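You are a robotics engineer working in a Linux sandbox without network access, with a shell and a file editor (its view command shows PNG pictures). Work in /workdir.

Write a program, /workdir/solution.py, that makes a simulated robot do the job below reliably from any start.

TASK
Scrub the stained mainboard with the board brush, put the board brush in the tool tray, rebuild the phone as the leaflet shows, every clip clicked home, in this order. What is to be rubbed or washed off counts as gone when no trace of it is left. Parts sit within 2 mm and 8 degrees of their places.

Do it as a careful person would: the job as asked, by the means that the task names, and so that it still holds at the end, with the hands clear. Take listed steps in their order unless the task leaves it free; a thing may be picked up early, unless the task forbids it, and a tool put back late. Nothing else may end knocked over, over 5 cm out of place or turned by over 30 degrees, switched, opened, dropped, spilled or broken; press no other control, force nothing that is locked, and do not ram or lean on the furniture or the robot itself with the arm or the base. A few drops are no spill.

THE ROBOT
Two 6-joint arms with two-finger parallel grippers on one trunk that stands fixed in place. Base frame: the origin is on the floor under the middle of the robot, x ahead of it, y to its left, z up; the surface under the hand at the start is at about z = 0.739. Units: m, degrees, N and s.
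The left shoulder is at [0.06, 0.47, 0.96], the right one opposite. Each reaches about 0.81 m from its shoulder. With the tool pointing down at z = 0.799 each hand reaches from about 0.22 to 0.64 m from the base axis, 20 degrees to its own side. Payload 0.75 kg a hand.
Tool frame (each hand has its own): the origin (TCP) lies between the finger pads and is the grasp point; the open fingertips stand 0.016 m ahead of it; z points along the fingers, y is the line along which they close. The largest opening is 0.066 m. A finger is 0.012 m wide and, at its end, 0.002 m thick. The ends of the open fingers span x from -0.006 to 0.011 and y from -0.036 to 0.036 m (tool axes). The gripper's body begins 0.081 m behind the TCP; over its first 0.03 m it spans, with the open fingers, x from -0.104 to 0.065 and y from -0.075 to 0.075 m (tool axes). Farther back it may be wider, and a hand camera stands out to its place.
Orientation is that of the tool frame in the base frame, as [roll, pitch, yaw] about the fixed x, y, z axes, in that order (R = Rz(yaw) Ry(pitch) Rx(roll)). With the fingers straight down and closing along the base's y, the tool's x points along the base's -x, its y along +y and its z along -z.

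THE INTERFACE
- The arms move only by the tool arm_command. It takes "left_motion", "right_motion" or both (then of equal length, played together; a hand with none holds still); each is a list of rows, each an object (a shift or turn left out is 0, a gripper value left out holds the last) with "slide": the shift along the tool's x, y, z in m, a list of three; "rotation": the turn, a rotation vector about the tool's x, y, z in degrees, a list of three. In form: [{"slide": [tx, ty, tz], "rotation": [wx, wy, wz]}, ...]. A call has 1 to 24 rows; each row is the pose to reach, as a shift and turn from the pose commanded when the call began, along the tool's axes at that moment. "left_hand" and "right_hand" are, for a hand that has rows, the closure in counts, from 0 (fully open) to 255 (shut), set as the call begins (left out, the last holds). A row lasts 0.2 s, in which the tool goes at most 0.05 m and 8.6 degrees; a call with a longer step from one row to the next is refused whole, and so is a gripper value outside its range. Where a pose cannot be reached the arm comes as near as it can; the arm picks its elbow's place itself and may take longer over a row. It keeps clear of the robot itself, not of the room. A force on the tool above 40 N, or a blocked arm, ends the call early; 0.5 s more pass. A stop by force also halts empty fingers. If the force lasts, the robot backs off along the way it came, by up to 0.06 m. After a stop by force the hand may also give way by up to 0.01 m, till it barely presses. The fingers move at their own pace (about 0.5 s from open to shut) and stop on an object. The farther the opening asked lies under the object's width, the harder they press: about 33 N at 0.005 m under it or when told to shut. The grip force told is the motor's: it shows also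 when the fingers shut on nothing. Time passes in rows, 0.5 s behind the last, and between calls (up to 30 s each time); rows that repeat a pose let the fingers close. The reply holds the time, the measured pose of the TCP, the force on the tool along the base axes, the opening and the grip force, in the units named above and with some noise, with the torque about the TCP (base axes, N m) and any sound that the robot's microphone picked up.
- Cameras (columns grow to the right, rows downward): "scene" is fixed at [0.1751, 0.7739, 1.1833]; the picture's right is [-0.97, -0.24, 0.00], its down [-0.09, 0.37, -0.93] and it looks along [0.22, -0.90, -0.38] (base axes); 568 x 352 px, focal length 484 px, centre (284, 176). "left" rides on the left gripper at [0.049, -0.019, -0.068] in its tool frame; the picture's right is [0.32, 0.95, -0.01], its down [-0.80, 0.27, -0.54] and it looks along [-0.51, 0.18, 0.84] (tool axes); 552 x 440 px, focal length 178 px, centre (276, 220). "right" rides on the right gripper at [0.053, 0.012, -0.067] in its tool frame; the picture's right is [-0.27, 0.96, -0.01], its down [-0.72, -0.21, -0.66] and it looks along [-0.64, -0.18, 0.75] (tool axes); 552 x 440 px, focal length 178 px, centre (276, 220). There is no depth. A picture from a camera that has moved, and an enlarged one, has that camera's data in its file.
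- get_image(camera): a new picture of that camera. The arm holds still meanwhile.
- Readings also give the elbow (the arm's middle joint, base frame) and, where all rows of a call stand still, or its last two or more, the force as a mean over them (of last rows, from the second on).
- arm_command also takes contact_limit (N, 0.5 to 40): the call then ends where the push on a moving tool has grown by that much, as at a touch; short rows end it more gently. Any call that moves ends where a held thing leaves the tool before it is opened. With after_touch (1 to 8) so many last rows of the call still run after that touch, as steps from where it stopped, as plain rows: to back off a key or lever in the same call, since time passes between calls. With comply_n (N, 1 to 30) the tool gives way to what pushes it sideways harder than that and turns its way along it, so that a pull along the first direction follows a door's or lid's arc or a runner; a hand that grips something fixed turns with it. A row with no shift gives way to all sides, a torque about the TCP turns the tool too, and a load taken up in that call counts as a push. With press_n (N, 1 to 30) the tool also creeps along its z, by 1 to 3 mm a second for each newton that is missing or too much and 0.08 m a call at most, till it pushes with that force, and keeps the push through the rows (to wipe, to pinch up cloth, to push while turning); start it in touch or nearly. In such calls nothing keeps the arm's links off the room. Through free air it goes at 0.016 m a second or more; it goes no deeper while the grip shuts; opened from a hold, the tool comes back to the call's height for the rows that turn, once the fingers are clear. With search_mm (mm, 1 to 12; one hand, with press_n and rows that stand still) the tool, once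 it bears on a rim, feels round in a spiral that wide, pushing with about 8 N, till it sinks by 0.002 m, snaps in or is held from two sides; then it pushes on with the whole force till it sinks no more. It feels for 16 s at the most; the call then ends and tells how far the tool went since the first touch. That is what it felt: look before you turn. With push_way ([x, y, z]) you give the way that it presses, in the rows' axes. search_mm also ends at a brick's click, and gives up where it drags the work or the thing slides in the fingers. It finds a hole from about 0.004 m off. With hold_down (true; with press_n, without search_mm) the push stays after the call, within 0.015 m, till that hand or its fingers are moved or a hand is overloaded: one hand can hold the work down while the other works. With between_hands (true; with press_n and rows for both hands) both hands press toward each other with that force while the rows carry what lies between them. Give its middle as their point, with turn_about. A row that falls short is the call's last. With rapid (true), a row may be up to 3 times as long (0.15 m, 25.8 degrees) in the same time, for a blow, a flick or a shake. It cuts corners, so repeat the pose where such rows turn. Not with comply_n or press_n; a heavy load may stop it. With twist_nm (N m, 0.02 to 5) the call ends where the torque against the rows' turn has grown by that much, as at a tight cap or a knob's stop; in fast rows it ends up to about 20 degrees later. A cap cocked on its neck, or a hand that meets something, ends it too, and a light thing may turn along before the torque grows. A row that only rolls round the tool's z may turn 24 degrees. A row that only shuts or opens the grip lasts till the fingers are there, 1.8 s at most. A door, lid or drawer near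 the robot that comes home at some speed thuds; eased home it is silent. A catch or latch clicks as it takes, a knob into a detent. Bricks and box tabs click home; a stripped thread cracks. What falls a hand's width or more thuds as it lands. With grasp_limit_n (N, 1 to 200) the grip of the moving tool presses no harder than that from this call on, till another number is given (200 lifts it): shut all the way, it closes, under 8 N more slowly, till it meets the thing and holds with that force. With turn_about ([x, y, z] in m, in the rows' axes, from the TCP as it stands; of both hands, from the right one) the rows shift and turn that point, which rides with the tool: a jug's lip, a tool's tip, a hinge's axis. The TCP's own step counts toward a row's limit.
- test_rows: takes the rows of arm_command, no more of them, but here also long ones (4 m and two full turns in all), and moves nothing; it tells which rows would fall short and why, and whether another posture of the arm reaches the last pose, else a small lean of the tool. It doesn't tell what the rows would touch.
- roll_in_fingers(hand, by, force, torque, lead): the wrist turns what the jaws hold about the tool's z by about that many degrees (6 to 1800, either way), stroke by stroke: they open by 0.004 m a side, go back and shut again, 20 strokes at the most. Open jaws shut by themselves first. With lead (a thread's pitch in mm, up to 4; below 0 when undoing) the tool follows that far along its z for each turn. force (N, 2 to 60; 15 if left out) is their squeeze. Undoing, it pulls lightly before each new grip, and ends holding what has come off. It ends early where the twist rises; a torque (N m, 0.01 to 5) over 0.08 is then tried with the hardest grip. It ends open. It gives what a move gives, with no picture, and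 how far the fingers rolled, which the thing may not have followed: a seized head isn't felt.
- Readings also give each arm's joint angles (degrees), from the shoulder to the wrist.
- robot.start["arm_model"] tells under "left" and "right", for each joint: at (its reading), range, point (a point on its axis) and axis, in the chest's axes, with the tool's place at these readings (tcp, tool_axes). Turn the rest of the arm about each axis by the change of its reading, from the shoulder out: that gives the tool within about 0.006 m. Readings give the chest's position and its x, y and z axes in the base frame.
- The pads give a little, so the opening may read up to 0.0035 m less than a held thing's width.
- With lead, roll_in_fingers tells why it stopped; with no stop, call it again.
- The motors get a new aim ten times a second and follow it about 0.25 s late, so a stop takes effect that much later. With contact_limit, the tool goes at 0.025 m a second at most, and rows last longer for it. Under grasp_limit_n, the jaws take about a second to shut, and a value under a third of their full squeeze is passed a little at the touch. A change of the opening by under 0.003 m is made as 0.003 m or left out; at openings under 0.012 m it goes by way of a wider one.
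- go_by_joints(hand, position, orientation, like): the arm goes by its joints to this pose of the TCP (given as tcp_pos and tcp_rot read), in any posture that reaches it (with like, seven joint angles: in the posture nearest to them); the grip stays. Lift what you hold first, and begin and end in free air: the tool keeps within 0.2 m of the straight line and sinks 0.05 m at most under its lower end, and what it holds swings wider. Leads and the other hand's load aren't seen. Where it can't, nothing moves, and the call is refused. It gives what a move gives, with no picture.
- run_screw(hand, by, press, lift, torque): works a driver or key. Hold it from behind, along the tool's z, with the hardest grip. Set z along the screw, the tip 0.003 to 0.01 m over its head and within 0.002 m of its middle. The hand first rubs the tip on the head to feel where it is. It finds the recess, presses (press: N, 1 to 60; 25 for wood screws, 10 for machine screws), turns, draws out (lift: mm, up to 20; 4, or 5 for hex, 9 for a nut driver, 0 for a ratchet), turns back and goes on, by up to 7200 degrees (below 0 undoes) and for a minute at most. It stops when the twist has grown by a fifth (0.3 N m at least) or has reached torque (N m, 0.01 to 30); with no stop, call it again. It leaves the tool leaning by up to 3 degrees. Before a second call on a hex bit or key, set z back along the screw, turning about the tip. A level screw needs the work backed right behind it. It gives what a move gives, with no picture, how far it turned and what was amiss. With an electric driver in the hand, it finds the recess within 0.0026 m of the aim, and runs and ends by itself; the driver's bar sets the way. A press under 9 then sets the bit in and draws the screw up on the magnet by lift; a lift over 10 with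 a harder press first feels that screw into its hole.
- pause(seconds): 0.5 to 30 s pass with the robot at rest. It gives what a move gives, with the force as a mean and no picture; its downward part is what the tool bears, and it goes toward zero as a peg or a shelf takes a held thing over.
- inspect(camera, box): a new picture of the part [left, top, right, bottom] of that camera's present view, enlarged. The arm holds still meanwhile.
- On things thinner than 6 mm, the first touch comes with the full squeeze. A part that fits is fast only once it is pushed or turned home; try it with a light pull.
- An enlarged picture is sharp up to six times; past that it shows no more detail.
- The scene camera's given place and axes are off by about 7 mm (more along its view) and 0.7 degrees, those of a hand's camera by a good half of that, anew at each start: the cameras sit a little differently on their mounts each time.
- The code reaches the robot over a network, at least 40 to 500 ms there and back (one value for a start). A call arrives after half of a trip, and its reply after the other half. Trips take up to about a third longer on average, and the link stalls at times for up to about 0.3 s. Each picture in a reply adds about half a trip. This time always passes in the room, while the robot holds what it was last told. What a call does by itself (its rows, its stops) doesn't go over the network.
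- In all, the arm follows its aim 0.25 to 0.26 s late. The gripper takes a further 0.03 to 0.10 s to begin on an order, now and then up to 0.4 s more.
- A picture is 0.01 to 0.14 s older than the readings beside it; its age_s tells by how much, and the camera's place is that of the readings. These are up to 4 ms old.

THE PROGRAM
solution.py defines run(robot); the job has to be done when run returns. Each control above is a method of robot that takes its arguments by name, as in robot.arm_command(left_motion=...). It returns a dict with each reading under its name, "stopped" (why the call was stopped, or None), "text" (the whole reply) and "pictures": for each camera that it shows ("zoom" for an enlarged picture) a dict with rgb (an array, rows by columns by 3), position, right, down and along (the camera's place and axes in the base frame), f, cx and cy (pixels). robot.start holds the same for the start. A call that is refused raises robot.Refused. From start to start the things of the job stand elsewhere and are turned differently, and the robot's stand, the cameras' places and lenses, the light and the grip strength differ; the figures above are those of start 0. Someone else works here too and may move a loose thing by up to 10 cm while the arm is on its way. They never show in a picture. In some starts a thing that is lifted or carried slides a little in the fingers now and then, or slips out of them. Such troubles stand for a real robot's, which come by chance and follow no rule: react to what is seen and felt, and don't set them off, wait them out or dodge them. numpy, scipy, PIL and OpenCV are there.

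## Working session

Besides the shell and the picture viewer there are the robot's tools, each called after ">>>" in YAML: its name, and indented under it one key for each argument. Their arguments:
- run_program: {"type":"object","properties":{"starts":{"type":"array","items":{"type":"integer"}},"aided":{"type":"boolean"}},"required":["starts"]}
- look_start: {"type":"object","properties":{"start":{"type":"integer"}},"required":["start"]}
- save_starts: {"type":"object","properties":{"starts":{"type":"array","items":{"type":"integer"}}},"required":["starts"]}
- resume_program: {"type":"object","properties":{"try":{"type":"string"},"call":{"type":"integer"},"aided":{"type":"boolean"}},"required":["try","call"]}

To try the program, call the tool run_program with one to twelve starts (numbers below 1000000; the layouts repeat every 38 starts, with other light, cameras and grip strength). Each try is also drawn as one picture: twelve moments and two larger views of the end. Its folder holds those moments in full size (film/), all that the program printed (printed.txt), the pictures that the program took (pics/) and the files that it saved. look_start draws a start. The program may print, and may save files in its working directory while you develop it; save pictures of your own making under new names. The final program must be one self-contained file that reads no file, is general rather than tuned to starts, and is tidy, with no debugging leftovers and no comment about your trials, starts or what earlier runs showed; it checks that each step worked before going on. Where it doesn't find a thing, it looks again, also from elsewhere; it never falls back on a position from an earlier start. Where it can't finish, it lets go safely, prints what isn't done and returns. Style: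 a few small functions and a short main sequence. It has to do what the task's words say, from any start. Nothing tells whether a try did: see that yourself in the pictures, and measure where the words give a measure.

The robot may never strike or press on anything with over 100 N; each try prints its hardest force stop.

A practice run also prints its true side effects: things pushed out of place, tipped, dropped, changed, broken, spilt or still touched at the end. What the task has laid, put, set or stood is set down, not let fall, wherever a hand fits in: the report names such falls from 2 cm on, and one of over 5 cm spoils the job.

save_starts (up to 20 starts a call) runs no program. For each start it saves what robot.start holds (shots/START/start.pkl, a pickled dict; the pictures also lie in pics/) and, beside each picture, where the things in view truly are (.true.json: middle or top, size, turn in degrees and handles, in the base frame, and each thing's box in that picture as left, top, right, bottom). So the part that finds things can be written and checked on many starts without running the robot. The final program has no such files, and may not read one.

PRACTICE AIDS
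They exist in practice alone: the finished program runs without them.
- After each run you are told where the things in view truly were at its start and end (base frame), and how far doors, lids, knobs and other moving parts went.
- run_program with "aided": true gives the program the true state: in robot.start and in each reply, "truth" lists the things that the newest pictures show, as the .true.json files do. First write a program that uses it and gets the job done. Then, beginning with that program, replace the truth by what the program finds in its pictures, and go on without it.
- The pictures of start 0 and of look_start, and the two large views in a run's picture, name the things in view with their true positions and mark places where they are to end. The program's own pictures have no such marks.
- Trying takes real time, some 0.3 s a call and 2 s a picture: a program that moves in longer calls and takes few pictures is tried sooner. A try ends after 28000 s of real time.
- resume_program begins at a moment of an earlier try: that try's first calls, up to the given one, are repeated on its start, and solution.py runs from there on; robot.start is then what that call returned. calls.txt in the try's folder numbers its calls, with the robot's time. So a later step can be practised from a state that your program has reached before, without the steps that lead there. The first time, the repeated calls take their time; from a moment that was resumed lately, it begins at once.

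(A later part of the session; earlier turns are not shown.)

```bash
cd /workdir && cat src/e_arm.py src/f_plan.py
```

```text
# -------------------------------------------------------------------- arms

class Trouble(Exception):
    """A step did not work."""


class Lost(Exception):
    """A thing is nowhere to be found."""


def rows_between(A, B, shift, turn):
    """In how many steps of at most this shift and turn the pose A gets to B."""
    move = as_vector(inv(A) @ B)
    return int(max(norm(move[:3]) / shift, norm(move[3:]) / turn)) + 1


def hand_pose(tip, yaw, lean=0):
    """The tool pose with the fingertips there, pointing down and leaning toward the heading yaw."""
    return pose(tip, yaw * Z) @ spin((180 - lean) * Y) @ pose(-TIP)


class Arm:
    """One arm, commanded joint by joint so that its sag and friction can be allowed for."""
    # Command minus angle, in the middle of the friction, for the levers of the upper arm, the forearm and the hand.
    SAG = -np.array([[0, 0, 0], [.96, .64, .13], [0, .45, .08], [0, 0, 0], [0, 0, .35], [0, 0, 0]])
    FRICTION = np.array([.33, .66, .42, .14, .12, .27])     # half the dead band; the shoulder's per degree of sag
    SCATTER = np.array([.06, .12, .18, .14, .2, .12])       # of where a joint comes to rest
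    STIFFNESS = np.radians([43, 265, 227, 10, 37, 10.4]) * 1000     # N mm per degree
    LIFT_LIMIT = 69.9

    def __init__(self, robot, belief, side):
        self.robot, self.belief, self.side = robot, belief, side
        self.slot, self.load, self.clicks, self.q = belief.reserve(belief.ARM_DOUBT), None, 0, 0
        self.read(robot.start)
        picture = robot.start["pictures"][side]
        self.focal, self.middle = picture["f"], np.array([picture["cx"], picture["cy"]])
        self.given_mount, self.mount_readings = inv(forward(side, self.q)) @ camera_pose(picture), []
        self.command, self.trim, self.friction = self.q, np.zeros(6), self.FRICTION
        self.trim_doubt, self.friction_doubt = (0.5 * self.SCATTER) ** 2, (0.12 * self.FRICTION) ** 2
        self.fingers = Thing("fingers", None)
        belief.put(self.fingers, np.eye(4), np.zeros(6), self)

    def call(self, control, **arguments):
        try:
            reply = getattr(self.robot, control)(**arguments)
        except self.robot.Refused as refusal:
            raise Trouble(f"{control} was refused: {refusal}") from None
        self.clicks += sum(line.count("snap") for line in reply["text"].splitlines() if line.startswith("heard"))
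        return reply

    # what is known about it

    def read(self, reply):
        def value(name):
            return np.array(reply[f"{self.side}_{name}"], float)
        before, self.q = self.q, np.delete(value("joint angles"), 2)
        self.travel = min(1, norm((self.q - before) * [1, 1, .5, 1, .5, .3]) / 30)
        self.belief.loosen(self.slot, np.sqrt(self.travel) * self.belief.ARM_DRIFT)
        self.poses = [pose(value("tcp_pos") * 1000,
                           Rotation.from_euler("xyz", value("tcp_rot"), degrees=True).as_rotvec(degrees=True))]
        self.angles, self.force, self.opening = self.q, value("contact_force"), 1000 * value("opening")
        self.squeeze, self.reply, self.view = value("finger_force"), reply, View()
        self.fuse()

    def fuse(self):
        """The joint angles that agree best with all readings taken at this posture."""
        back = inv(forward(self.side, self.angles))
        weight = np.sqrt(len(self.poses)) / np.array([.12, .12, .12, .05, .05, .05])
        miss = np.mean([as_vector(back @ T) for T in self.poses], 0)
        A = np.r_[jacobian(self.side, self.angles) * weight[:, None], np.eye(6) / 0.04]
        self.q = self.angles + np.linalg.lstsq(A, np.r_[miss * weight, np.zeros(6)], rcond=None)[0]

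    @staticmethod
    def levers(q):
        return np.sin(np.radians([q[1] + 11, q[1] + q[2], q[1] + q[2] + q[4]]))

    def bending(self, q):
        """How each offset and bend of the error model shows in the joints."""
        return np.c_[np.eye(6), np.eye(6)[:, [1, 2, 4]] * (self.levers(q) - [.85, .95, 0])]

    def sensitivity(self):
        J = jacobian(self.side, self.q + self.offsets(self.q))
        return np.c_[J @ self.bending(self.q), np.r_[self.tool[:3, :3].T, np.zeros((3, 3))]]

    def offsets(self, q):
        return self.bending(q) @ self.belief.state[self.slot[:9]]

    def pose_at(self, q):
        return pose(self.belief.state[self.slot[9:12]]) @ forward(self.side, q + self.offsets(q))

    def joints_for(self, T):
        q = inverse(self.side, pose(-self.belief.state[self.slot[9:12]]) @ T)
        return q - self.offsets(q - self.offsets(q))

    @property
    def tool(self):
        return self.pose_at(self.q)

    @property
    def tip(self):
        return apply(self.tool, TIP)

    @property
    def mount(self):
        return self.given_mount @ nudge(self.belief.state[self.slot[12:]])

    @property
    def eye(self):
        return self.tool @ self.mount

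    # its camera

    def snap(self, point=None, size=0):
        """Add a picture to the view from this posture: whole, or enlarged to a patch of that size at the point."""
        while self.travel > 0.01:
            self.read(self.call("pause", seconds=0.5))
        if point is None:
            picture = self.call("get_image", camera=self.side)["pictures"][self.side]
        else:
            seen = apply(inv(self.eye), point)
            scale = self.focal / max(seen[2], 10)
            half = self.middle * np.clip(size * scale / (2 * self.middle[1]), 1 / 6, 1)
            centre = np.clip(seen[:2] * scale + self.middle, half, 2 * self.middle - half)
            box = [float(v) for v in np.r_[centre - half, centre + half]]
            picture = self.call("inspect", camera=self.side, box=box)["pictures"]["zoom"]
        told = camera_pose(picture) @ inv(self.given_mount)
        self.mount_readings.append(as_vector(inv(told) @ self.poses[0]))
        self.poses.append(told @ nudge(np.mean(self.mount_readings, 0)))
        self.fuse()
        self.view.add(picture)
        DEBUG.picture(self, picture)

    def sight(self, hiding=()):
        """The view from this posture, but for what the fingers and these things hide, and its eye."""
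        bodies = [apply(self.tool, blade) for blade in Fingers(self.opening).blades(60)]
        bodies += [apply(thing.place, thing.shape.points) for thing in hiding]
        self.view.screen_off([apply(inv(self.eye), body) for body in bodies])
        return self.view, self.eye

    def see(self, thing, least=0.35, within=0, yaws=(-6, -3, 0, 3, 6), hiding=()):
        """Match a thing in the pictures taken at this posture, after a search within so many mm of its place."""
        if thing is not self.fingers:
            self.sight(hiding)
        hints, shape = [None], thing.shape
        if within:
            T, _, S = self.belief.expect(self, thing)
            ray = inv(T)[:3, 3]
            doubt = np.sqrt(ray @ S[:3, :3] @ ray) / (ray @ ray)
            planes = [pose(k * doubt * T[:3, 3]) @ T @ pose(shape.face * Z)
                      for k in ((-1.6, -0.8, 0, 0.8, 1.6) if doubt * shape.radius > 1.5 * shape.step else (0,))]
            hints += [Survey(self.view, plane, shape.radius + 5 * shape.step + within, shape.step).find(shape, yaws)[0][1]
                      for plane in planes]
        return self.belief.observe(self, self.view, thing, least, hints)

    # its motion

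    def dead_band(self, q):
        """What the friction's measure is multiplied by: the shoulder's grows with its load."""
        return np.array([1, -self.SAG[1] @ self.levers(q), 1, 1, 1, 1])

    def lead(self, q, ways=0):
        """The command that brings the joints to these angles when they move these ways."""
        return q + self.SAG @ self.levers(q) + self.trim + ways * self.friction * self.dead_band(q)

    def swing(self, T):
        """Go through free air by the joints. This also sets the command to a known pose."""
        q = self.lead(self.joints_for(T))
        aim = forward(self.side, q)
        angles = Rotation.from_matrix(aim[:3, :3]).as_euler("xyz", degrees=True)
        self.read(self.call("go_by_joints", hand=self.side, position=list(aim[:3, 3] / 1000), orientation=list(angles),
                            like=list(np.insert(q, 2, 0))))
        self.command = q

    def send(self, commands, opening=None, **options):
        """Play rows of joint commands."""
        if opening is not None:
            options[f"{self.side}_hand"] = int(round(255 * np.clip(1 - opening / 66, 0, 1)))
        rows = [self.command]
        for q in np.minimum(commands, [360, self.LIFT_LIMIT, 360, 360, 360, 360]):
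            n = rows_between(forward(self.side, rows[-1]), forward(self.side, q), 46, 8)
            rows += list(np.linspace(rows[-1], q, n + 1)[1:])
        for k in range(1, len(rows), 24):
            chunk, back = rows[k:k + 24], inv(forward(self.side, self.command))
            moves = [as_vector(back @ forward(self.side, q)) for q in chunk]
            options[f"{self.side}_motion"] = [{"slide": list(m[:3] / 1000), "rotation": list(m[3:])} for m in moves]
            self.read(self.call("arm_command", **options))
            self.command = self.q if self.reply["stopped"] else chunk[-1]
            DEBUG.move(self)
            if self.reply["stopped"]:
                raise Trouble(self.reply["stopped"])
            if "out of reach" in self.reply["text"]:
                self.swing(pose([2, 0, 2]) @ self.tool)

    def grip(self, opening, rows=3, **options):
        self.send([self.command] * rows, opening, **options)

    def follow(self, path, **options):
        """Lead each joint through these angles, its command ahead by its friction. Gives their last directions."""
        ways = np.tanh(np.diff([self.q, *path], axis=0) / [.02, .01, .01, .2, .2, .15])
        self.send([self.lead(q, way) for q, way in zip(path, ways)], **options)
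        return ways[-1]

    def go(self, *goals, pace=30, **options):
        """Move the tool in straight lines through these poses, easing out of the first and into the last."""
        poses = [self.tool]
        for start, goal in zip([self.tool, *goals], goals):
            n = rows_between(start, goal, pace, 6.5)
            poses += [between(start, goal, step / n) for step in range(1, n + 1)]
        poses[1:1] = [between(*poses[:2], 0.3)]
        poses[-1:-1] = [between(*poses[-2:], 0.65)]
        self.follow([self.joints_for(T) for T in poses[1:]], **options)

    def rise(self, height, pace=6):
        self.go(raised(self.tool, height), pace=pace)

    def adjust(self, step):
        """Make one small step of the joints, and learn their trim and friction from the miss."""
        before, way = self.q, np.tanh(step / [.01, .01, .01, .2, .2, .15])
        command = self.lead(before + step, way)
        if abs(command - self.command)[:3].max() < 0.15 and not step[1]:
            # The motors ignore a command that barely changes, so vary the shoulder's within its dead band.
            command[1] += np.copysign(0.2, command[1] - self.command[1])
        self.send([command])
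        stuck = (abs(self.q - before) < 0.04) * [1, 1, 1, 0, 0, 1]
        miss, way = (before + step - self.q + 0.1 * way * stuck).clip(-.5, .5), way * self.dead_band(before)
        gain = (step != 0) / (self.trim_doubt + way ** 2 * self.friction_doubt + self.SCATTER ** 2)
        self.trim = (self.trim + gain * self.trim_doubt * miss).clip(-2.5 * self.SCATTER, 2.5 * self.SCATTER)
        self.friction = (self.friction + gain * self.friction_doubt * way * miss).clip(*np.outer([.5, 1.6], self.FRICTION))
        self.trim_doubt = self.trim_doubt * (1 - gain * self.trim_doubt) + (0.02 * self.FRICTION) ** 2
        self.friction_doubt = self.friction_doubt * (1 - gain * way ** 2 * self.friction_doubt) + (0.02 * self.FRICTION) ** 2

    def steer(self, goal, points, across, upright, tries=40):
        """Adjust the joints till these points of the tool are within so many mm of where the goal has them."""
        scale = np.r_[np.tile([across, across, upright], len(points)), 2.5, 2.5, 2.5]
        self.trim_doubt = np.maximum(self.trim_doubt, (0.3 * self.SCATTER) ** 2)
        for attempt in range(tries + 1):
            T = self.tool
            J = np.kron(np.eye(2), T[:3, :3]) @ jacobian(self.side, self.q + self.offsets(self.q))
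            levers = np.radians(np.dot(points, T[:3, :3].T))
            A = np.vstack([J[:3] + np.cross(J[3:].T, lever).T for lever in levers] + [J[3:]]) / scale[:, None]
            miss = np.r_[(apply(goal, points) - apply(T, points)).ravel(), as_vector(goal @ inv(T))[3:]] / scale
            DEBUG.steer(self, attempt, miss * scale, len(points))
            if abs(miss).max() < 1 + attempt / tries or attempt == tries:
                DEBUG.steered(self)
                return abs(miss).max() < 2
            self.adjust(self.best_step(A, miss))

    @staticmethod
    def best_step(A, miss):
        """The step that removes the miss with the fewest of the three heavy joints, which stay put when unused."""
        for heavy in ((0, 0, 0), (0, 1, 0), (0, 0, 1), (1, 0, 0), (0, 1, 1), (1, 1, 0), (1, 1, 1)):
            used = A * [*heavy, 1, 1, 1]
            step = np.linalg.solve(used.T @ used + 0.3 * np.eye(6), used.T @ miss)
            if abs(A @ step - miss).max() < 0.85 - 0.15 * sum(heavy):
                break
        return step

    def push(self, force, *poses):
        """Command the joints so far beyond these poses that the tool, if it is held up there, bears down so hard."""
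        commands, before = [], self.q
        for T in poses:
            q, down = self.joints_for(T), -force * T[2, :3]
            give = np.degrees(jacobian(self.side, q).T) @ np.r_[down, np.radians(np.cross(TIP, down))] / self.STIFFNESS
            commands.append(self.lead(q, np.r_[np.tanh(5 * (q - before)[0]), np.sign(force), 0, 0, 0, 0]) + give)
            before = q
        self.send([(self.command + commands[0]) / 2, *commands])


# ---------------------------------------------------------------- planning

CARRY = 46      # how high over the table the fingertips travel
BODY = np.array([[x, y, -81.] for x in (-104, 65) for y in (-50, 50)])      # corners of the gripper's body
SHANKS = np.concatenate([Fingers(20).blades(length) for length in (25, 50)])[:, [4, 7]].reshape(-1, 3)


def hand_angles(T):
    """The yaw and the lean of a tool pose."""
    yaw = heading(T[:, 1]) - 90
    return yaw, heading([-T[2, 2], T[:3, 2] @ spin(yaw * Z)[:3, 0]])


def spread(poses, points):
    """The points at each of many poses."""
    return points @ np.swapaxes(poses[..., :3, :3], -1, -2) + poses[..., None, :3, 3]


def strain(arm, T):
    """How awkward tool poses are for an arm; infinite where it cannot take them."""
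    q = inverse(arm.side, T) - arm.offsets(np.array([0, 62, 45, 0, 45, 0]))
    _, lift, elbow, twist, bend, roll = np.moveaxis(abs(q), -1, 0)
    lean = np.degrees(np.arccos(np.clip(-T[..., 2, 2], -1, 1)))
    terms = [lean / 40, (55 - elbow) / 15, (lift - 64) / 4, twist / 70, (28 - bend) / 15, roll / 300]
    possible = ((lift < 70) & (elbow > 20) & (twist < 100) & (bend > 15) & (bend < 118) & (roll < 160)
                & (norm((T[..., :2, 3] - 120 * T[..., :2, 2]), axis=-1) > 235))
    return np.where(possible, np.square(np.maximum(terms, 0)).sum(0), np.inf)


def effort(bench, T):
    """The strain of tool poses for each arm; infinite too where the hand would meet the jig or the trays."""
    cost = np.array([strain(arm, T) for arm in bench.arms])
    some = np.isfinite(cost).any(0)
    x, y, z = np.moveaxis(spread(inv(bench.phone.pose) @ T[some], np.r_[BODY, SHANKS]), -1, 0)
    blocked = ((abs(x) < 102) & (abs(y) < 60) & (z < 7)).any(1) | (z[:, :len(BODY)] < 16 - JIG).any(1)
    cost[:, some] += np.where(blocked, np.inf, 0)
    return cost


def aloft(arm, T, height=CARRY):
    return raised(T, max(0, arm.belief.table + height - apply(T, TIP)[2]))


def in_reach(arm, T, elbow=45):
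    """The pose, drawn toward the shoulder as far as it takes to keep the elbow bent."""
    inward = pose(-2 * unit((T[:3, 3] - SHOULDER[arm.side]) * [1, 1, 0]))
    while arm.joints_for(T)[2] < elbow:
        T = inward @ T
    return T


def route(arm, A, B):
    """Tool poses from A to B along which the wrist stays within its limits and a held thing stays level."""
    (yaw_a, lean_a), (yaw_b, lean_b) = hand_angles(A), hand_angles(B)
    q_a, q_b = arm.joints_for(A), arm.joints_for(B)
    turn = wrap(yaw_b - yaw_a)
    for turn in (turn, turn - np.copysign(360, turn)):
        n = int(max(norm(B[:3, 3] - A[:3, 3]) / 29, np.hypot(turn, lean_b - lean_a) / 6.3)) + 1
        stops = np.linspace([*apply(A, TIP), yaw_a, lean_a], [*apply(B, TIP), yaw_a + turn, lean_b], n + 1)
        path = [in_reach(arm, hand_pose(s[:3], *s[3:]), min(40, q_a[2], q_b[2])) for s in stops[1:-1]] + [B]
        q = np.array([q_a] + [arm.joints_for(T) for T in path])
        if abs(np.diff(q, axis=0)).max() < 45 and abs(q[1:, [3, 5]]).max() < 172 and q[:, 4].max() < 124:
            return path
    return None


def pinch(lean, depth):
    """The tool pose with the blades centred on the origin and their lowest corner so far under it."""
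    T = hand_pose([0, 0, 5 * abs(np.sin(np.radians(lean))) - depth], 0, lean)
    blade = apply(T, np.r_[BLADE_END[1:3], BLADE_END[1:3] + 30 * BLADE_TAPER[1:3]])
    corner = blade[:2, 2].argmin()
    sides = [np.interp(0, blade[i, 2] + [0, 1e-3, 2e-3], blade[i, 0]) for i in ([corner, 0, 2], [corner, 1, 3])]
    return pose(-np.mean(sides) * X) @ T


def on_posts(item, table):
    return tilt(item.pose) < 10 and POST - 4 < item.pose[2, 3] - table < POST + 4.5


def grasps(item, table):
    """All ways to pinch an item where it lies: tool poses, widths, and what speaks against each."""
    options, floor = [], table + TRAY if on_posts(item, table) else item.foot
    for x, y, yaw, width, against in item.grips:
        centre, closing = apply(item.pose, [x, y, item.waist]), (item.pose @ spin(yaw * Z))[:3, 1]
        fingers = Fingers(width + 6).outline()[::7]
        for lean in range(-40, 51, 5):
            T = pinch(lean, min(item.depth, centre[2] - floor))
            for flip, shift in product((-90, 90), (0,) if item.thin else (0, -3.5, 3.5)):
                G = pose(centre, (heading(closing) + flip) * Z) @ pose(shift * X) @ T
                crowded = 0 if on_posts(item, table) else item.clutter(apply(inv(item.pose) @ G, fingers))
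                missed = sum(np.exp(-(norm(as_vector(inv(G) @ item.pose @ M)[3:]) / 25) ** 2) for M in item.misses)
                options.append((G, width, against + abs(shift) / 4 + 15 * closing[2] ** 2 + 25 * crowded + 2 * missed))
    return [np.array(column) for column in zip(*options)]


def easiest(bench, cost, starts, ends, widths):
    """Of the ways to carry, indexed by arm, end and grasp, the cheapest that a wrist can follow."""
    for a, end, g in zip(*np.unravel_index(np.argsort(cost, None)[:150], cost.shape)):
        arm = bench.arms[a]
        if np.isfinite(cost[a, end, g]) and route(arm, aloft(arm, starts[g]), aloft(arm, ends[end, g])):
            return Carry(arm, starts[g], widths[g], ends[end, g], end, cost[a, end, g])
    return Carry(None, None, 0, None, 0, np.inf)


Carry = namedtuple("Carry", "arm start width end goal cost")


def plan_carry(bench, item, goals, stops=()):
    """The first leg of the easiest way to one of the goals, if need be by way of stops on the table."""
    starts, widths, against = grasps(item, bench.belief.table)
    ends = np.array([*goals, *stops])[:, None] @ inv(level(item.pose)) @ starts
    cost, is_stop = effort(bench, ends), np.arange(len(ends)) >= len(goals)
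    rest = np.where(is_stop, np.inf, 0)
    for _ in range(2):
        onward = (cost + rest[:, None]).min(1, keepdims=True)
        rest[is_stop] = 1.5 + 1.5 * item.thin + (cost + onward).min((0, 2))[is_stop]
    return easiest(bench, (effort(bench, starts) + against)[:, None] + cost + rest[:, None], starts, ends, widths)


def plan_turn(bench, item, stops):
    """The carry to one of the stops that turns an item farthest toward upright."""
    starts, widths, against = grasps(item, bench.belief.table)
    options = [(stop[:3, 3] + height * Z, heading(stop[:3, 3] - shoulder), lean) for stop in stops[::len(stops) // 6 + 1]
               for shoulder in SHOULDER.values() for lean in range(-45, 61, 5) for height in (8, 14, 20)]
    ends = np.array([hand_pose(*option) for option in options])
    up = unit(item.pose[:3, 2] @ starts[:, :3, :3] * [1, 0, 1])
    askew = np.degrees(np.arccos(np.clip(ends[:, 2, :3] @ up.T, -1, 1)))
    release = effort(bench, ends) + [(tip[2] - bench.belief.table) / 15 for tip, _, _ in options]
    cost = (effort(bench, starts) + against)[:, None] + release[..., None] + askew / 12 + 5 * (askew > 91)
    return easiest(bench, cost, starts, np.broadcast_to(ends[:, None], (*askew.shape, 4, 4)), widths)
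```

```bash
cd /workdir && cat src/g_hand.py src/h_bench.py src/i_job.py
```

```text
# ---------------------------------------------------------------- handling

def travel(arm, T, **options):
    """Bring the tool to a pose over the things on the table."""
    start, end = aloft(arm, arm.tool), aloft(arm, T)
    path = route(arm, start, end)
    if path:
        return arm.go(start, *path, T, **options)
    if arm.load:
        raise Trouble(f"the wrist cannot turn the {arm.load.name} that far")
    arm.go(in_reach(arm, aloft(arm, start, 130)))
    arm.swing(in_reach(arm, aloft(arm, end, 130)))
    arm.go(end, T, **options)


def overlook(arm, point, distance, turn=0, least_lean=0):
    """A tool pose that points at the point from this high over it, leaning as little as the arm's reach allows."""
    yaw = heading(point - SHOULDER[arm.side])
    options = np.array([hand_pose(point, yaw, lean) @ spin(turn * Z) @ pose([-8, 0, -distance / np.cos(np.radians(lean))])
                        for lean in range(least_lean, 55, 5)])
    return in_reach(arm, options[np.argmin(strain(arm, options) + np.arange(len(options)) / 4)], 30)


def viewpoint(arm, T, point, side):
    """A tool pose turned like T, from which the camera sees the point past the fingers, so many degrees to one side."""
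    T = aloft(arm, T)
    eye, ray = (T @ arm.mount)[:3, 3], T[:3, :3] @ np.tan(np.radians([-12, side, 45]))
    return in_reach(arm, pose(point - eye - ray * (point - eye)[2] / ray[2]) @ T, 30)


def look(arm, thing, **options):
    arm.snap(thing.middle, 2 * thing.shape.radius + 16 + 2 * options.get("within", 0))
    return arm.see(thing, **options)


def examine(arm, thing, T):
    """Measure where a thing is from two sides, with the hand turned as in T."""
    for side, within in ((-20, 12), (20, 5)):
        travel(arm, viewpoint(arm, T, apply(T, TIP), side), opening=None if arm.load else 66)
        if thing.shape.radius > 60:
            arm.snap(apply(T, TIP), 100)
        if not look(arm, thing, within=within, hiding=[arm.load] if arm.load else []):
            raise Trouble(f"the {thing.name} is not where it was")


def pick(item, carry):
    """Pinch an item as planned, and lift it."""
    arm, width, G = carry.arm, carry.width, inv(item.pose) @ carry.start
    pads, flush = TIP + np.c_[box(10, width), np.zeros(4)], item.thin and not on_posts(item, arm.belief.table)
    examine(arm, item, carry.start)
    item.misses.append(G)
    above = 3 + apply(item.pose, item.shape.points)[:, 2].max() - apply(item.pose @ G, BLADE_END)[:, 2].min()
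    arm.go(aloft(arm, item.pose @ G), raised(item.pose @ G, above + 2), opening=width + 8)
    look(arm, item)
    arm.steer(raised(item.pose @ G, above), pads, 0.9, 2, 15)
    arm.rise(apply(item.pose @ G, TIP)[2] - arm.tip[2] + (-1 if flush else 0.5), pace=4)
    if flush:
        arm.push(8, arm.tool)
        arm.push(1, arm.tool)
    else:
        arm.steer(item.pose @ G, pads, 1.3, 0.5, 10)
    look(arm, item)
    held = inv(arm.tool) @ item.pose
    DEBUG.say("before", as_vector(G @ held), arm.force)
    arm.grip(0, 6, grasp_limit_n=15)
    DEBUG.say("opening", arm.opening, width)
    if arm.opening < 0.5 * min(width, 12):
        raise Trouble(f"the fingers missed the {item.name}")
    arm.belief.put(item, held, [1, 1, .3, 1, 1, 2], arm)
    look(arm, item)
    arm.load = item
    arm.rise(20)
    item.misses.clear()
    return abs(arm.opening + 0.7 - width) < 1.5


def check_load(arm):
    """Measure how the load sits in the fingers, where it may have slid."""
    for doubt in (0.3, 3):
        arm.belief.loosen(arm.load.slot, doubt * np.array([1, 1, 1, 4, 4, 1]))
        if look(arm, arm.load, least=0.45, within=3 * int(doubt)):
            return
    raise Trouble(f"the {arm.load.name} is not to be seen in the fingers")


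def let_go(arm, T, doubt):
    """Open the fingers a little, expect their load at T, and draw them up."""
    item, arm.load = arm.load, None
    arm.belief.put(item, T, doubt)
    arm.grip(arm.opening + 6)
    arm.rise(15)


def set_down(arm, T, floor):
    """Bring the load to the tool pose T, or as near as keeps it and the fingers just off the floor, and let it go."""
    item = arm.load
    lowest = apply(T, np.r_[apply(item.pose, item.shape.hull), BLADE_END])[:, 2].min()
    T = raised(T, max(0, floor + 1.2 - lowest))
    travel(arm, raised(T, 8))
    arm.steer(raised(T, 6), [TIP], 3, 2, 5)
    arm.rise(apply(T, TIP)[2] - arm.tip[2], pace=3)
    arm.steer(T, [TIP], 4, 0.8, 5)
    let_go(arm, raised(item.place, floor - item.foot), [2, 2, 1, 3, 3, 3])


def lay_in(arm, phone, seat):
    """Hold the load just over its seat in the phone and let it go."""
    part = arm.load

    def over(gap):
        T = seat @ inv(part.pose)
        points = np.vstack([apply(T, Fingers(arm.opening + wider).outline()) for wider in (0, 3, 6)]
                           + [apply(seat, part.shape.hull)])
        return phone.pose @ raised(T, gap + max(1, -phone.shape.clearance(points, 1.5)))

    def check():
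        arm.snap(apply(phone.pose @ seat, [0, 0, 0]), 120)
        check_load(arm)
        arm.see(phone, hiding=[part])

    examine(arm, phone, over(20))
    arm.go(over(15), over(6))
    check()
    for _ in range(4):
        corners = apply(part.pose, part.shape.corners())
        arm.steer(over(1.3), corners, 0.2, 0.7)
        check()
        miss = apply(part.place, part.shape.corners()) - apply(phone.pose @ seat, part.shape.corners())
        DEBUG.say("hover", as_vector(inv(phone.pose @ seat) @ part.place), arm.force)
        if abs(miss[:, :2]).max() < 0.35:
            break
    let_go(arm, phone.pose @ raised(seat, 1), [.7, .7, 1.5, 3, 3, 2])


def press_pose(bench, point):
    """The arm and the tool pose that best bring a corner of the shut fingers to a point of the phone."""
    options = np.array([hand_pose(point, yaw, lean) @ pose([-5.8 * np.sign(lean), 0, 0.2])
                        for yaw in range(0, 360, 15) for lean in (-20, -12, 12, 16, 20, 25, 30, 35, 40, 45, 50)])
    cost = effort(bench, options)
    for row, arm in zip(cost, bench.arms):
        row += strain(arm, raised(options, -30)) + 0.5 * (arm is not bench.arm)
    for a, k in zip(*np.unravel_index(np.argsort(cost, None), cost.shape)):
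        fingers = apply(inv(bench.phone.pose) @ options[k], Fingers(0.5).outline())
        if np.isfinite(cost[a, k]) and bench.phone.shape.clearance(fingers, 1.5) > 0.3:
            return bench.arms[a], options[k]
    raise Trouble("no fingertip gets to the clip")


def press(arm, T):
    """Set the fingertip down at the pose T and bear down till something clicks or the push is as hard as clips need."""
    travel(arm, raised(T, 8), opening=0)
    for _ in range(5):
        arm.steer(raised(T, 3), [TIP], 0.6, 1, 15)
        arm.rise(-5, pace=3)
        if norm((arm.tip - apply(T, TIP))[:2]) < 1.3:
            break
        arm.rise(4)
    touch, clicks, out = arm.tool, arm.clicks, []
    for force in range(2, 50, 5):
        before = arm.clicks
        arm.push(force, touch)
        out.append("%d:%.1f/%d%s" % (force, (arm.tip - apply(T, TIP))[2], arm.force[2], "CLICK" * (arm.clicks - before)))
        if norm(arm.force) > 29 or arm.clicks > clicks:
            break
    DEBUG.say("press", np.round(hand_angles(T)), apply(touch, TIP) - apply(T, TIP), arm.tip - apply(T, TIP), *out)
    arm.push(0, touch)
    arm.rise(12, pace=5)
    return arm.clicks > clicks


# --------------------------------------------------------------- the bench

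class Scan:
    """A sharp picture of a square of the table from high above, kept to be searched."""

    def __init__(self, arm, aim, height=290, turn=0):
        aim, self.half = np.r_[aim[:2], arm.belief.table + POST], 0.43 * (height + 85)
        travel(arm, overlook(arm, aim, height, turn), opening=66)
        self.plane = pose(aim - self.half / 5 * unit(arm.tool[:3, 0] * [1, 1, 0]))
        arm.snap()
        for corner in box(self.half, self.half):
            arm.snap(apply(self.plane, [*corner, 0]), 1.3 * self.half)
        self.view, eye = arm.sight()[0].flattened(inv(arm.eye) @ self.plane, self.half + 35, 0.7)
        self.eye = arm.eye @ eye
        self.spots = self.survey(1.6).spots(8)
        DEBUG.scan(self, arm)

    def survey(self, cell, spot=None):
        plane, half = (inv(self.eye) @ self.plane, self.half + 30 * cell) if spot is None else (spot, 16)
        return Survey(self.view, plane, half, cell, TRAY_WHITE)

    def find(self, thing):
        """Where a thing may lie, as (likeness, pose)."""
        shape, lies = thing.shape, thing.lies(1.6)
        if shape.radius < 12:
            found = [max((self.survey(0.7, spot).find(shape, yaws, 1, attitude)[0] for attitude, yaws in lies[:2]), key=first)
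                     for spot in self.spots]
        else:
            found = self.survey(np.clip(shape.radius / 30, 1.2, 2)).find(shape, lies[0][1], 2)
        return [(likeness, self.eye @ T) for likeness, T in found]


def candidates(scans, thing, passed):
    """Points where the scans suggest a thing, the likeliest first, but none near the points passed."""
    points = []
    for likeness, T in sorted((found for scan in scans for found in scan.find(thing)), key=first, reverse=True):
        if all(norm((T[:3, 3] - point)[:2]) > 12 for point in points + passed):
            points.append(apply(T, thing.shape.face * Z))
    return points


class Bench:
    """The two arms and what they know of the things before them."""

    def __init__(self, robot):
        self.belief = Belief(739)
        self.arms, self.arm = [Arm(robot, self.belief, side) for side in ("left", "right")], None
        self.phone, self.parts, self.brush = Thing("phone frame", Shape(JIG_TOP + FRAME)), phone_parts(), board_brush()
        self.scans, self.emptied, self.room = [], [], None

    def use(self, arm):
        """Make this the working arm, and take the other one out of its way."""
        if arm is not self.arm:
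            if self.arm:
                self.arm.go(aloft(self.arm, self.arm.tool), in_reach(self.arm, aloft(self.arm, self.arm.tool, 130), 60))
            self.arm = None
            for each in sorted(self.arms, key=lambda a: a is arm):
                each.swing(hand_pose([330, (0.6 if each is arm else 0.85) * SHOULDER[each.side][1], 930], 0))
            self.arm = arm
        return arm

    def arm_for(self, point):
        spans = [norm((point - SHOULDER[arm.side])[:2]) for arm in self.arms]
        return self.use(self.arm if self.arm and spans[self.arms.index(self.arm)] < 640 else self.arms[np.argmin(spans)])

    def find_phone(self, arm):
        for aim in ((440, -50), (420, -250), (420, 150)):
            for likeness, T in Scan(arm, aim).find(self.phone):
                DEBUG.say("phone?", likeness, as_vector(T))
                self.belief.put(self.phone, raised(T, self.belief.table + JIG - T[2, 3]), [30, 30, 0, .02, .02, 5])
                travel(arm, overlook(arm, T[:3, 3], 160))
                if look(arm, self.phone, least=0.55, within=40, yaws=np.add.outer([0, 180], [-6, -3, 0, 3, 6]).ravel()):
                    return
        raise Trouble("the phone frame is not to be seen")

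    def calibrate(self, arm):
        """Learn where the camera sits from its view of the fingers, and the joints' errors from views of the phone."""
        travel(arm, overlook(arm, np.r_[330, 0.32 * SHOULDER[arm.side][1], self.belief.table], 90))
        for opening in (66, 33.13, 8.02):
            arm.grip(opening)
            arm.fingers.shape = Fingers(opening - 0.1)
            for side in (-1, 1) if opening > 30 else (0,):
                arm.snap(apply(arm.tool, TIP + [0, side * opening / 2, -5]), 45)
            arm.see(arm.fingers)
        good = 0
        for distance, turn, lean in 2 * [(120, 0, 10), (85, 70, 0), (65, -60, 15), (55, 0, 35), (60, 0, -10)]:
            travel(arm, overlook(arm, self.phone.pose[:3, 3], distance if good else 120, turn, lean), opening=66)
            for x in (-45, 45):
                arm.snap(apply(self.phone.pose, x * X), 120)
            good += arm.see(self.phone, 0.55, within=40) > 0
            if good == 5:
                return
        raise Trouble(f"the {arm.side} camera does not make out the phone frame")

    def survey(self, turn=0):
        """Scan the whole bench."""
        self.scans, self.emptied = [], []
        for arm in sorted(self.arms, key=lambda a: a is not self.arm):
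            for x, y in ((290, 140), (460, 140), (630, 140), (610, 420), (440, 420), (270, 420)):
                self.scans.append(Scan(self.use(arm), (x, np.copysign(y, SHOULDER[arm.side][1]) - 30), turn=turn))

    def get_bearings(self):
        self.find_phone(self.use(self.arms[1]))
        for arm in self.arms[::-1]:
            self.calibrate(self.use(arm))
            DEBUG.say("cal", self.belief.state[arm.slot], self.belief.table, as_vector(self.phone.pose))
        self.phone.shape = Shape(FRAME)
        self.survey()
        self.stops(self.brush)

    # finding things

    def leads(self, item):
        """Points at which to look for an item, and whether they have to be checked from high up first."""
        if item.pose is None:
            yield from ((point, True) for point in candidates(self.scans, item, self.emptied)[:5])
        else:
            last = item.middle
            yield last, False
            for turn in (0, 70):
                scan = Scan(self.arm_for(last), last, 240, turn)
                yield from ((point, True) for point in candidates([scan], item, [])[:3])
        for turn in (50, -50):
            self.survey(turn)
            yield from ((point, True) for point in candidates(self.scans, item, [])[:7])

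    def inspect(self, item, point, height):
        """Look at a point from two sides. Gives the score and the pose of the item there, and the sights."""
        arm, sights = self.arm_for(point), []
        for side in (-17, 17):
            travel(arm, viewpoint(arm, overlook(arm, point, height), point, side), opening=66)
            arm.snap(point, 2 * item.shape.radius + 65)
            sights.append(arm.sight())
        score, T = recognise(item, sights, point, 20)
        DEBUG.inspected(self, item, point, height, score, T, sights)
        rivals = [part for part in self.parts if part.small and item.small and part is not item and 0.8 < score < 1.2]
        if not -8 < T[2, 3] - self.belief.table < 40 or any(recognise(rival, sights, T[:3, 3], 3)[0] > score for rival in rivals):
            score = 0
        return score, T, sights

    def locate(self, item):
        """Find an item and measure how it lies."""
        for point, doubtful in self.leads(item):
            for height in [280] * doubtful + [45 + item.shape.radius]:
                score, T, sights = self.inspect(item, point, height)
                point = apply(T, item.shape.face * Z)
                if score < 0.85:
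                    break
            else:
                flat = tilt(T) < 45 / item.shape.radius + 0.7
                self.belief.put(item, level(T) if flat else T, [1.5, 1.5, 1.5, *[0.2 if flat else 3] * 2, 2])
                item.clutter = Clutter(item, sights)
                self.emptied.append(point)
                return
        raise Lost(f"the {item.name} is nowhere to be seen")

    def stops(self, item):
        """Level poses of an item on bare table, which is told by the colour around the jig."""
        if not self.arm.load:
            scan = Scan(self.arm, self.phone.pose[:2, 3] * [0.8, 0.4], 330)
            survey = scan.survey(3)
            hue = np.diff(np.log(cv2.GaussianBlur(survey.image, (0, 0), 0.7)), axis=2)
            self.grid = np.diag([1 / 3, 1 / 3, 1, 1]) @ pose(np.full(3, 1.5 * len(hue))) @ inv(scan.plane)
            rim = self.cells(apply(self.phone.pose, np.c_[disc(2) * [135, 95], np.zeros(32)]), hue)
            bare = norm(hue - np.median(hue[rim][survey.shown[rim]], 0), axis=2) < 0.13
            bare &= survey.shown & ((features(survey.image)[..., 2:] ** 2).sum(2) < 0.3)
            self.room = 3 * cv2.distanceTransform(np.uint8(bare), cv2.DIST_L2, 3)
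            DEBUG.room(survey.image, self.room)
        yaws = range(0, 360 // item.fold, 15)
        places = np.array([pose([x, y, self.belief.table], yaw * Z) for x in range(260, 600, 20) for y in range(-260, 261, 20)
                           if self.room[self.cells(np.array([x, y, 0]), self.room)] > 25 for yaw in yaws]).reshape(-1, 4, 4)
        places = places[self.room[self.cells(spread(places, item.shape.hull[::4]), self.room)].min(1) > 12]
        return np.random.default_rng(len(self.emptied)).permutation(places)[:240]

    def cells(self, points, image):
        cells = apply(self.grid, points).astype(int).clip(0, len(image) - 1)
        return cells[..., 1], cells[..., 0]


# ----------------------------------------------------------------- the job

def take(bench, item, goals):
    """Get an item into a hand that can bring it to one of the goals. Gives that carry."""
    for _ in range(10):
        bench.locate(item)
        if tilt(item.pose) > 12:
            carry, direct = plan_turn(bench, item, bench.stops(item)), False
        else:
            carry = plan_carry(bench, item, goals)
            if carry.cost > 3:
                carry = plan_carry(bench, item, goals, bench.stops(item))
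            direct = carry.goal < len(goals)
        if carry.arm is None:
            raise Trouble(f"no arm can carry the {item.name} to its place")
        DEBUG.say("plan", item.name, carry.arm.side, "direct" if direct else "STOP", np.round(hand_angles(carry.start)),
                  np.round(hand_angles(carry.end)), carry.width, "cost %.1f" % carry.cost)
        bench.use(carry.arm)
        if pick(item, carry) and direct:
            check_load(carry.arm)
            return carry
        if direct:
            raise Trouble(f"the {item.name} sits askew in the fingers")
        set_down(carry.arm, carry.end, bench.belief.table)
    raise Trouble(f"the {item.name} does not come to lie the right way")


def recover(bench):
    """After a step that failed: get the working hand empty and into free air."""
    arm = bench.arm
    if arm is None:
        return
    item = arm.load
    if item and arm.opening > 2 and "left the tool" not in str(arm.reply["stopped"]):
        arm.rise(8)
        arm.swing(in_reach(arm, aloft(arm, arm.tool), 30))
        ends = bench.stops(item) @ inv(level(item.place)) @ arm.tool
        cost = effort(bench, ends)[bench.arms.index(arm)]
        for k in np.argsort(cost)[:np.isfinite(cost).sum()]:
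            if route(arm, arm.tool, aloft(arm, ends[k])):
                return set_down(arm, ends[k], bench.belief.table)
    if item:
        arm.load = None
        bench.belief.put(item, raised(item.place, bench.belief.table + TRAY - item.foot), np.full(6, 10))
    arm.grip(min(66, arm.opening + 6))
    arm.rise(max(10, bench.belief.table + 60 - arm.tip[2]), pace=8)
    arm.swing(in_reach(arm, raised(arm.tool, 10), 30))


def persist(bench, step, *arguments):
    """Try a step till it works."""
    for attempt in range(8, -1, -1):
        try:
            if attempt < 8:
                recover(bench)
            return step(bench, *arguments)
        except Trouble as trouble:
            DEBUG.say("TROUBLE", trouble)
            if attempt == 0:
                raise


def misfit(bench, part, seat):
    """Look at a part in the phone. Gives how far it is from its seat: across, in height, and in degrees."""
    arm, phone, T = bench.arm, bench.phone, bench.arm.tool
    bench.belief.put(part, phone.pose @ raised(seat, 0.5), [1, 1, 1.5, 3, 3, 2])
    found = 0
    for side in (-20, 20):
        travel(arm, viewpoint(arm, aloft(arm, T, 55 + part.shape.radius / 2), part.middle, side), opening=66)
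        look(arm, phone, within=4, hiding=[part])
        found += look(arm, part, within=4) > 0
    error = as_vector(inv(phone.pose @ seat) @ part.pose)
    DEBUG.say("misfit", part.name, found, error, *DEBUG.rel(part.name))
    return error if found == 2 else np.full(6, np.inf)


def install(bench, part):
    phone = bench.phone
    carry = take(bench, part, [phone.pose @ seat for seat in part.seats])
    seat = part.seats[carry.goal]
    lay_in(carry.arm, phone, seat)
    error = misfit(bench, part, seat)
    if norm(error[:2]) > 2.5:
        raise Trouble(f"the {part.name} did not land in its seat")
    for button in part.buttons or [(0, -6) if "mainb" in part.name else (0, 0)]:
        point = apply(part.pose, [*button, part.shape.tops[part.shape.label(np.array(button, float))]])
        arm, T = press_pose(bench, point)
        G = inv(part.pose) @ T
        examine(bench.use(arm), part, T)
        press(arm, part.pose @ G)
        for thing in (phone, part):
            bench.belief.loosen(thing.slot, [.5, .5, 0, 0, 0, .4])
        misfit(bench, part, seat)
    phone.shape = Shape(phone.shape.prisms + moved(part.shape.prisms, level(inv(phone.pose) @ part.pose)))
```

```bash
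cd /workdir && cat src/z_debug.py x_common.py x8.py mk.sh lt.sh lg.py off.py truth.py
```

```text
import pickle, time, re, os
np.set_printoptions(precision=2, suppress=True, linewidth=200)


def draw_fit(view, shape, T, T0=None, size=300, label=''):
    P = shape.edges(inv(T)[:3, 3])[0]
    C = apply(T, P); P = P[view.clear(C)]; C = apply(T, P)
    best = None
    for f, c, im in view.pictures:
        u = C[:, :2] / C[:, 2:] * f + c
        ok = ((u > 0) & (u < im.shape[1::-1])).all(1)
        if best is None or ok.sum() * f > best[0]: best = (ok.sum() * f, f, c, im, u[ok])
    _, f, c, im, u = best
    lo, hi = (u.min(0), u.max(0)) if len(u) else (np.zeros(2), np.array(im.shape[1::-1]))
    w = min(max((hi - lo).max() * 1.15 + 40, 60), 552); k = size / w; o = (lo + hi) / 2 - w / 2
    out = cv2.warpAffine(np.uint8(255 * ((im[..., ::-1] - 12).clip(0, 255) / 255) ** .75), np.c_[np.eye(2) * k, -o * k], (size, size), flags=cv2.INTER_CUBIC)
    for TT, col, st in ((T0, (0, 0, 255), 4), (T, (0, 255, 0), 1)):
        if TT is None: continue
        C = apply(TT, P[::st])
        for x, y in np.round((C[:, :2] / C[:, 2:] * f + c - o) * k).astype(int):
            if 0 <= x < size and 0 <= y < size: out[y, x] = col
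    cv2.putText(out, label, (2, 11), 0, .38, (0, 0, 0), 3); cv2.putText(out, label, (2, 11), 0, .38, (0, 255, 255), 1)
    return out


class DEBUG:
    n = 0; npic = 0; calls = 0; log = None; txt = None

    @classmethod
    def keep(c, *a):
        if c.log is None: c.log = open('log.pkl', 'wb')
        pickle.dump(a, c.log); c.log.flush()

    @classmethod
    def say(c, *a):
        if c.txt is None: c.txt = open('log.txt', 'w')
        print('[%d %ds]' % (c.calls, getattr(c, 'time', 0)), *a, file=c.txt, flush=True)

    @classmethod
    def picture(c, arm, p):
        c.npic += 1
        arm.view.ids = getattr(arm.view, 'ids', []) + [c.npic]
        c.keep('pic', c.npic, p['f'], p['cx'], p['cy'], cv2.imencode('.jpg', p['rgb'][..., ::-1], [cv2.IMWRITE_JPEG_QUALITY, 95])[1], arm.side, arm.q, arm.eye, arm.mount, arm.opening, arm.belief.table, arm.belief.state[arm.slot])

    @classmethod
    def fit(c, arm, view, thing, T, S, move, quality, surprise):
        c.n += 1
        c.say('  fit', c.n, 'pic', c.npic, arm.side[0], thing.name, 'held' if thing.hand else '', 'q %.2f s %.1f' % (quality, surprise), move, 'sd', np.sqrt(np.diag(S)))
        im = draw_fit(view, thing.shape, T @ nudge(move), T, label='%d %s q%.2f s%.1f' % (c.n, thing.name, quality, surprise))
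        c.keep('fit', c.n, thing.name, view.ids, view.screens, T, S, move, quality, surprise, cv2.imencode('.png', im)[1], arm.side, arm.q, bool(thing.hand))

    @classmethod
    def guess(c, thing, likeness, qualities, T):
        c.guesses = getattr(c, 'guesses', [])[-20:] + [(round(float(likeness), 2), np.array(qualities), round(tilt(T)), T[:3, 3])]

    @classmethod
    def scan(c, scan, arm):
        c.keep('scan', c.calls, arm.view.ids, arm.view.screens, arm.eye, scan.plane, scan.half)

    @classmethod
    def room(c, image, room):
        im = np.uint8((image[..., ::-1] - 12).clip(0, 255)); im[room == 0, 1] //= 2; im[room > 25, 0] = 255
        cv2.imwrite('room%d.png' % c.calls, im.transpose(1, 0, 2)[::-1, ::-1])

    @classmethod
    def tpose(c, n):
        t = c.truth[n]; return pose(np.r_[t['centre'][:2], t['foot_top_z'][0]] * 1000, t['yaw'] * Z)

    @classmethod
    def rel(c, n):
        if n not in c.truth: return ()
        return np.round(as_vector(inv(c.tpose('phone frame')) @ c.tpose(n))[[0, 1, 2, 5]], 1), 'tilt', c.truth[n]['tilt']

    @classmethod
    def inspected(c, bench, item, point, height, score, T, sights):
        c.n += 1; t = c.truth.get(item.name)
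        c.say('INSPECT', c.n, item.name, 'h%d' % height, 'score %.2f' % score, 'like', c.guesses[-1][0], np.round(T[:3, 3] - bench.belief.table * Z, 1), 'off %.0f' % norm((T[:3, 3] - point)[:2]), 'tilt %.0f yaw %.0f' % (tilt(T), heading(T[:, 0])),
              *(('true', np.round(np.array(t['centre'][:2]) * 1000), t['tilt'], t['yaw']) if t else ()))
        im = np.hstack([draw_fit(v, item.shape, inv(e) @ T, None, 150, '%d %s %.2f' % (c.n, item.name[:12], score)) for v, e in sights])
        c.keep('fit', c.n, item.name, [v.ids for v, e in sights], [v.screens for v, e in sights], [e for v, e in sights], point, T, score, 0, cv2.imencode('.png', np.vstack([im, 0 * im]))[1], bench.arm.side, bench.arm.q, 'inspect')

    @classmethod
    def move(c, arm):
        r = arm.reply
        c.keep('move', c.calls, arm.side, arm.command, arm.q, arm.force, arm.tool, r['time_s'], r[arm.side + '_moment'], arm.opening, arm.squeeze); c.time = r['time_s']
        extra = [l for l in r['text'].split('\n') if not re.match(r'(time_s|left_|right_|chest|stops so far|left joints allow|right joints allow)', l) and l.strip()]
        if r['stopped'] or extra: c.say('  TEXT', extra)

    @classmethod
    def steer(c, arm, attempt, miss, n):
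        if attempt == 0: c.trail = []
        u = spin(heading(arm.tip - SHOULDER[arm.side]) * Z)[:3, :3]
        e = np.r_[miss[:3 * n].reshape(-1, 3).mean(0) @ u, miss[3 * n:] @ u]
        c.trail.append((e, arm.q.copy(), arm.command.copy()))

    @classmethod
    def steered(c, arm):
        c.keep('steer', c.calls, c.trail)
        c.say('  steer', len(c.trail) - 1, 'from', c.trail[0][0], 'to', c.trail[-1][0], 'q', np.round(arm.q))

    @classmethod
    def wrap(c, robot):
        class W:
            start = robot.start; Refused = robot.Refused
            def __getattr__(s, name):
                def f(**k):
                    r = getattr(robot, name)(**k); c.calls += 1
                    if 'truth' in r: c.truth.update({t['name']: t for t in r['truth']})
                    return r
                return f
        c.truth = {t['name']: t for t in robot.start.get('truth', [])}
        return W()

    @classmethod
    def checkpoint(c, state, label):
        def enc(o, seen):
            if type(o).__name__ == 'W': return ('robot',)
            if isinstance(o, Shape): return ('shape', o.prisms)
            if isinstance(o, View): return ('view', [(f, m, np.float16(i)) for f, m, i in o.pictures if f > 5000])
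            if isinstance(o, (list, tuple)): return ('list' if isinstance(o, list) else 'tuple', [enc(x, seen) for x in o])
            if isinstance(o, dict): return ('dict', [(enc(k, seen), enc(x, seen)) for k, x in o.items() if k not in ('pictures', 'truth')])
            if type(o).__name__ in globals() and hasattr(o, '__dict__'):
                if id(o) in seen: return ('ref', id(o))
                seen.add(id(o)); return ('obj', id(o), type(o).__name__, enc(o.__dict__, seen))
            return ('val', o)
        pickle.dump((enc(state, set()), c.calls, c.n, c.npic, c.truth), open('ck%d.pkl' % c.calls, 'wb'))
        c.say('CHECKPOINT', label)

    @classmethod
    def restore(c, robot, path):
        objs = {}
        def dec(e):
            k = e[0]
            if k == 'robot': return robot
            if k == 'shape': return Shape(e[1])
            if k == 'view':
                v = View(); v.pictures = [(f, m, np.float32(i)) for f, m, i in (e[1] if len(e) > 1 else [])]; return v
            if k in ('list', 'tuple'): return (list if k == 'list' else tuple)([dec(x) for x in e[1]])
            if k == 'dict': return {dec(a): dec(b) for a, b in e[1]}
            if k == 'ref': return objs[e[1]]
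            if k == 'obj':
                o = objs[e[1]] = object.__new__(globals()[e[2]]); o.__dict__.update(dec(e[3])); return o
            return e[1]
        e, c.calls, c.n, c.npic, c.truth = pickle.load(open(path, 'rb'))
        return dec(e)

say=DEBUG.say
def tpose(n):
    t=DEBUG.truth[n];return pose(np.r_[t['centre'][:2],t['foot_top_z'][0]]*1000,t['yaw']*Z)
def rel(n):
    t=DEBUG.truth[n];return np.round(as_vector(inv(tpose('phone frame'))@tpose(n))[[0,1,2,5]],1),'tilt',t['tilt'],'h',round(1000*(t['foot_top_z'][1]-t['foot_top_z'][0]))

def probe(robot,b):
    for A in b.arms[1:]:
        for y in (100,0,-150,-300,-450):
            o=[]
            for z,turn in ((750,0),(750,90),(750,-90),(1030,0)):
                lo,hi=90,330
                for _ in range(4):
                    x=(lo+hi)/2;m=as_vector(inv(forward(A.side,A.command))@hand_pose([x,y,z],heading(np.array([x,y,0])-SHOULDER[A.side])+turn))
                    t=robot.test_rows(**{A.side+'_motion':[{'slide':list(m[:3]/1000),'rotation':list(m[3:])}]})['text']
                    if 'short' in t and 'by 0' in t: lo=x;last=t
                    else: hi=x
                o.append(hi)
            say('keepout',y,o)
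    say(t[:300]);say(last[:300])
def run(robot):
    robot=DEBUG.wrap(robot);b=Bench(robot);b.get_bearings();say('cpu',time.process_time())
    b.use(b.arms[1])
    try: probe(robot,b)
    except Exception as e: say(repr(e))
    board=b.parts[5];b.locate(board);say('cpu',time.process_time())
    DEBUG.checkpoint(b,'board')
    goals=[board.pose@pose([-12,-8,2.1],yaw*Z)@pose(-BRISTLES*[1,1,0]) for yaw in range(0,360,15)]
    c=persist(b,take,b.brush,goals);say('cpu',time.process_time())
    DEBUG.checkpoint((b,c.end),'brush')
#!/bin/bash
# usage: mk.sh experiment.py
cd /workdir; cat src/a_math.py src/b_shapes.py src/c_vision.py src/d_parts.py src/e_arm.py src/f_plan.py src/g_hand.py src/h_bench.py src/i_job.py src/z_debug.py "$@" > solution.py; python3 -c "import solution"
#!/bin/bash
# last log (or run given), without sd column
d=$(ls -d /workdir/runs/$1* | tail -1); sed 's/ sd .*//; s/  */ /g; s/np.float64//g' $d/log.txt | cut -c1-${W:-200} | grep -v "${V:-zzzz}" | sed -n "${R:-1,80}p"
"""python3 lg.py RUN fits a b | pics a b | pic list"""
import sys,pickle,glob,cv2,numpy as np
from mont import mont
def rundir(r): return sorted(glob.glob('/workdir/runs/'+(r if '_' in r else '%03d_*'%int(r))))[0]
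def load(r):
    f=open(rundir(r)+'/log.pkl','rb');L=[]
    try:
        while 1: L.append(pickle.load(f))
    except Exception: return L
def ids(a):
    o=[]
    for s in a.split(','):
        p=list(map(int,s.split('-')));o+=range(p[0],p[-1]+1)
    return o
if __name__=='__main__':
    L=load(sys.argv[1]);I=ids(sys.argv[3]);sc=float(sys.argv[4]) if len(sys.argv)>4 else 1
    if sys.argv[2]=='fits':
        ims=[cv2.imdecode(l[10],1) for l in L if l[0]=='fit' and l[1] in I];out=mont(ims,min(len(ims),int(1600/300/sc)),sc)
    else:
        P=[l for l in L if l[0]=='pic' and l[1] in I];out=mont([np.uint8(255*(cv2.imdecode(l[5],1)/255)**.8) for l in P],min(len(P),int(1700/552/sc)),sc,[l[1] for l in P])
    cv2.imwrite('/workdir/v/a.png',out)
"""offline helpers: rebuild views from a run's log"""
from solution import *
import lg
def views(run):
    L=lg.load(run);P={l[1]:l for l in L if l[0]=='pic'};Fs={l[1]:l for l in L if l[0]=='fit'}
    return L,P,Fs
def mkview(P,ids,screens=()):
    v=View()
    for i in ids: p=P[i];v.add(dict(f=p[2],cx=p[3],cy=p[4],rgb=cv2.imdecode(p[5],1)[...,::-1]))
    v.screens=list(screens);v.ids=ids;return v
import glob
def bench(run):
    """the bench after the survey, with its scans' pictures, and the truth"""
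    L,P,Fs=views(run);sc=[l for l in L if l[0]=='scans'][0]
    b=DEBUG.restore(None,sorted(glob.glob(lg.rundir(run)+'/ck*.pkl'),key=lambda f:int(f.split('ck')[-1][:-4]))[0])[0]
    return b,P,sc[1],sc[2]
def eye_of(b,p):
    A=[a for a in b.arms if a.side==p[6]][0];return A.pose_at(p[7])@A.mount
def true_pose(b,truth,n):
    def tp(t): return pose(np.r_[(t.get('centre') or t['top'])[:2],t['foot_top_z'][0] if 'foot_top_z' in t else t['top'][2]-.004]*1000,t['yaw']*Z)
    return level(b.phone.pose)@inv(tp(truth['phone frame']))@tp(truth[n])
import json,collections,numpy as np
def things(s):
    th={}
    for c in ['scene','left','right']:
        for t in json.load(open(f'shots/{s}/pics/000_{c}.true.json'))['things']:
            th[t['name']]=t
    return th
```

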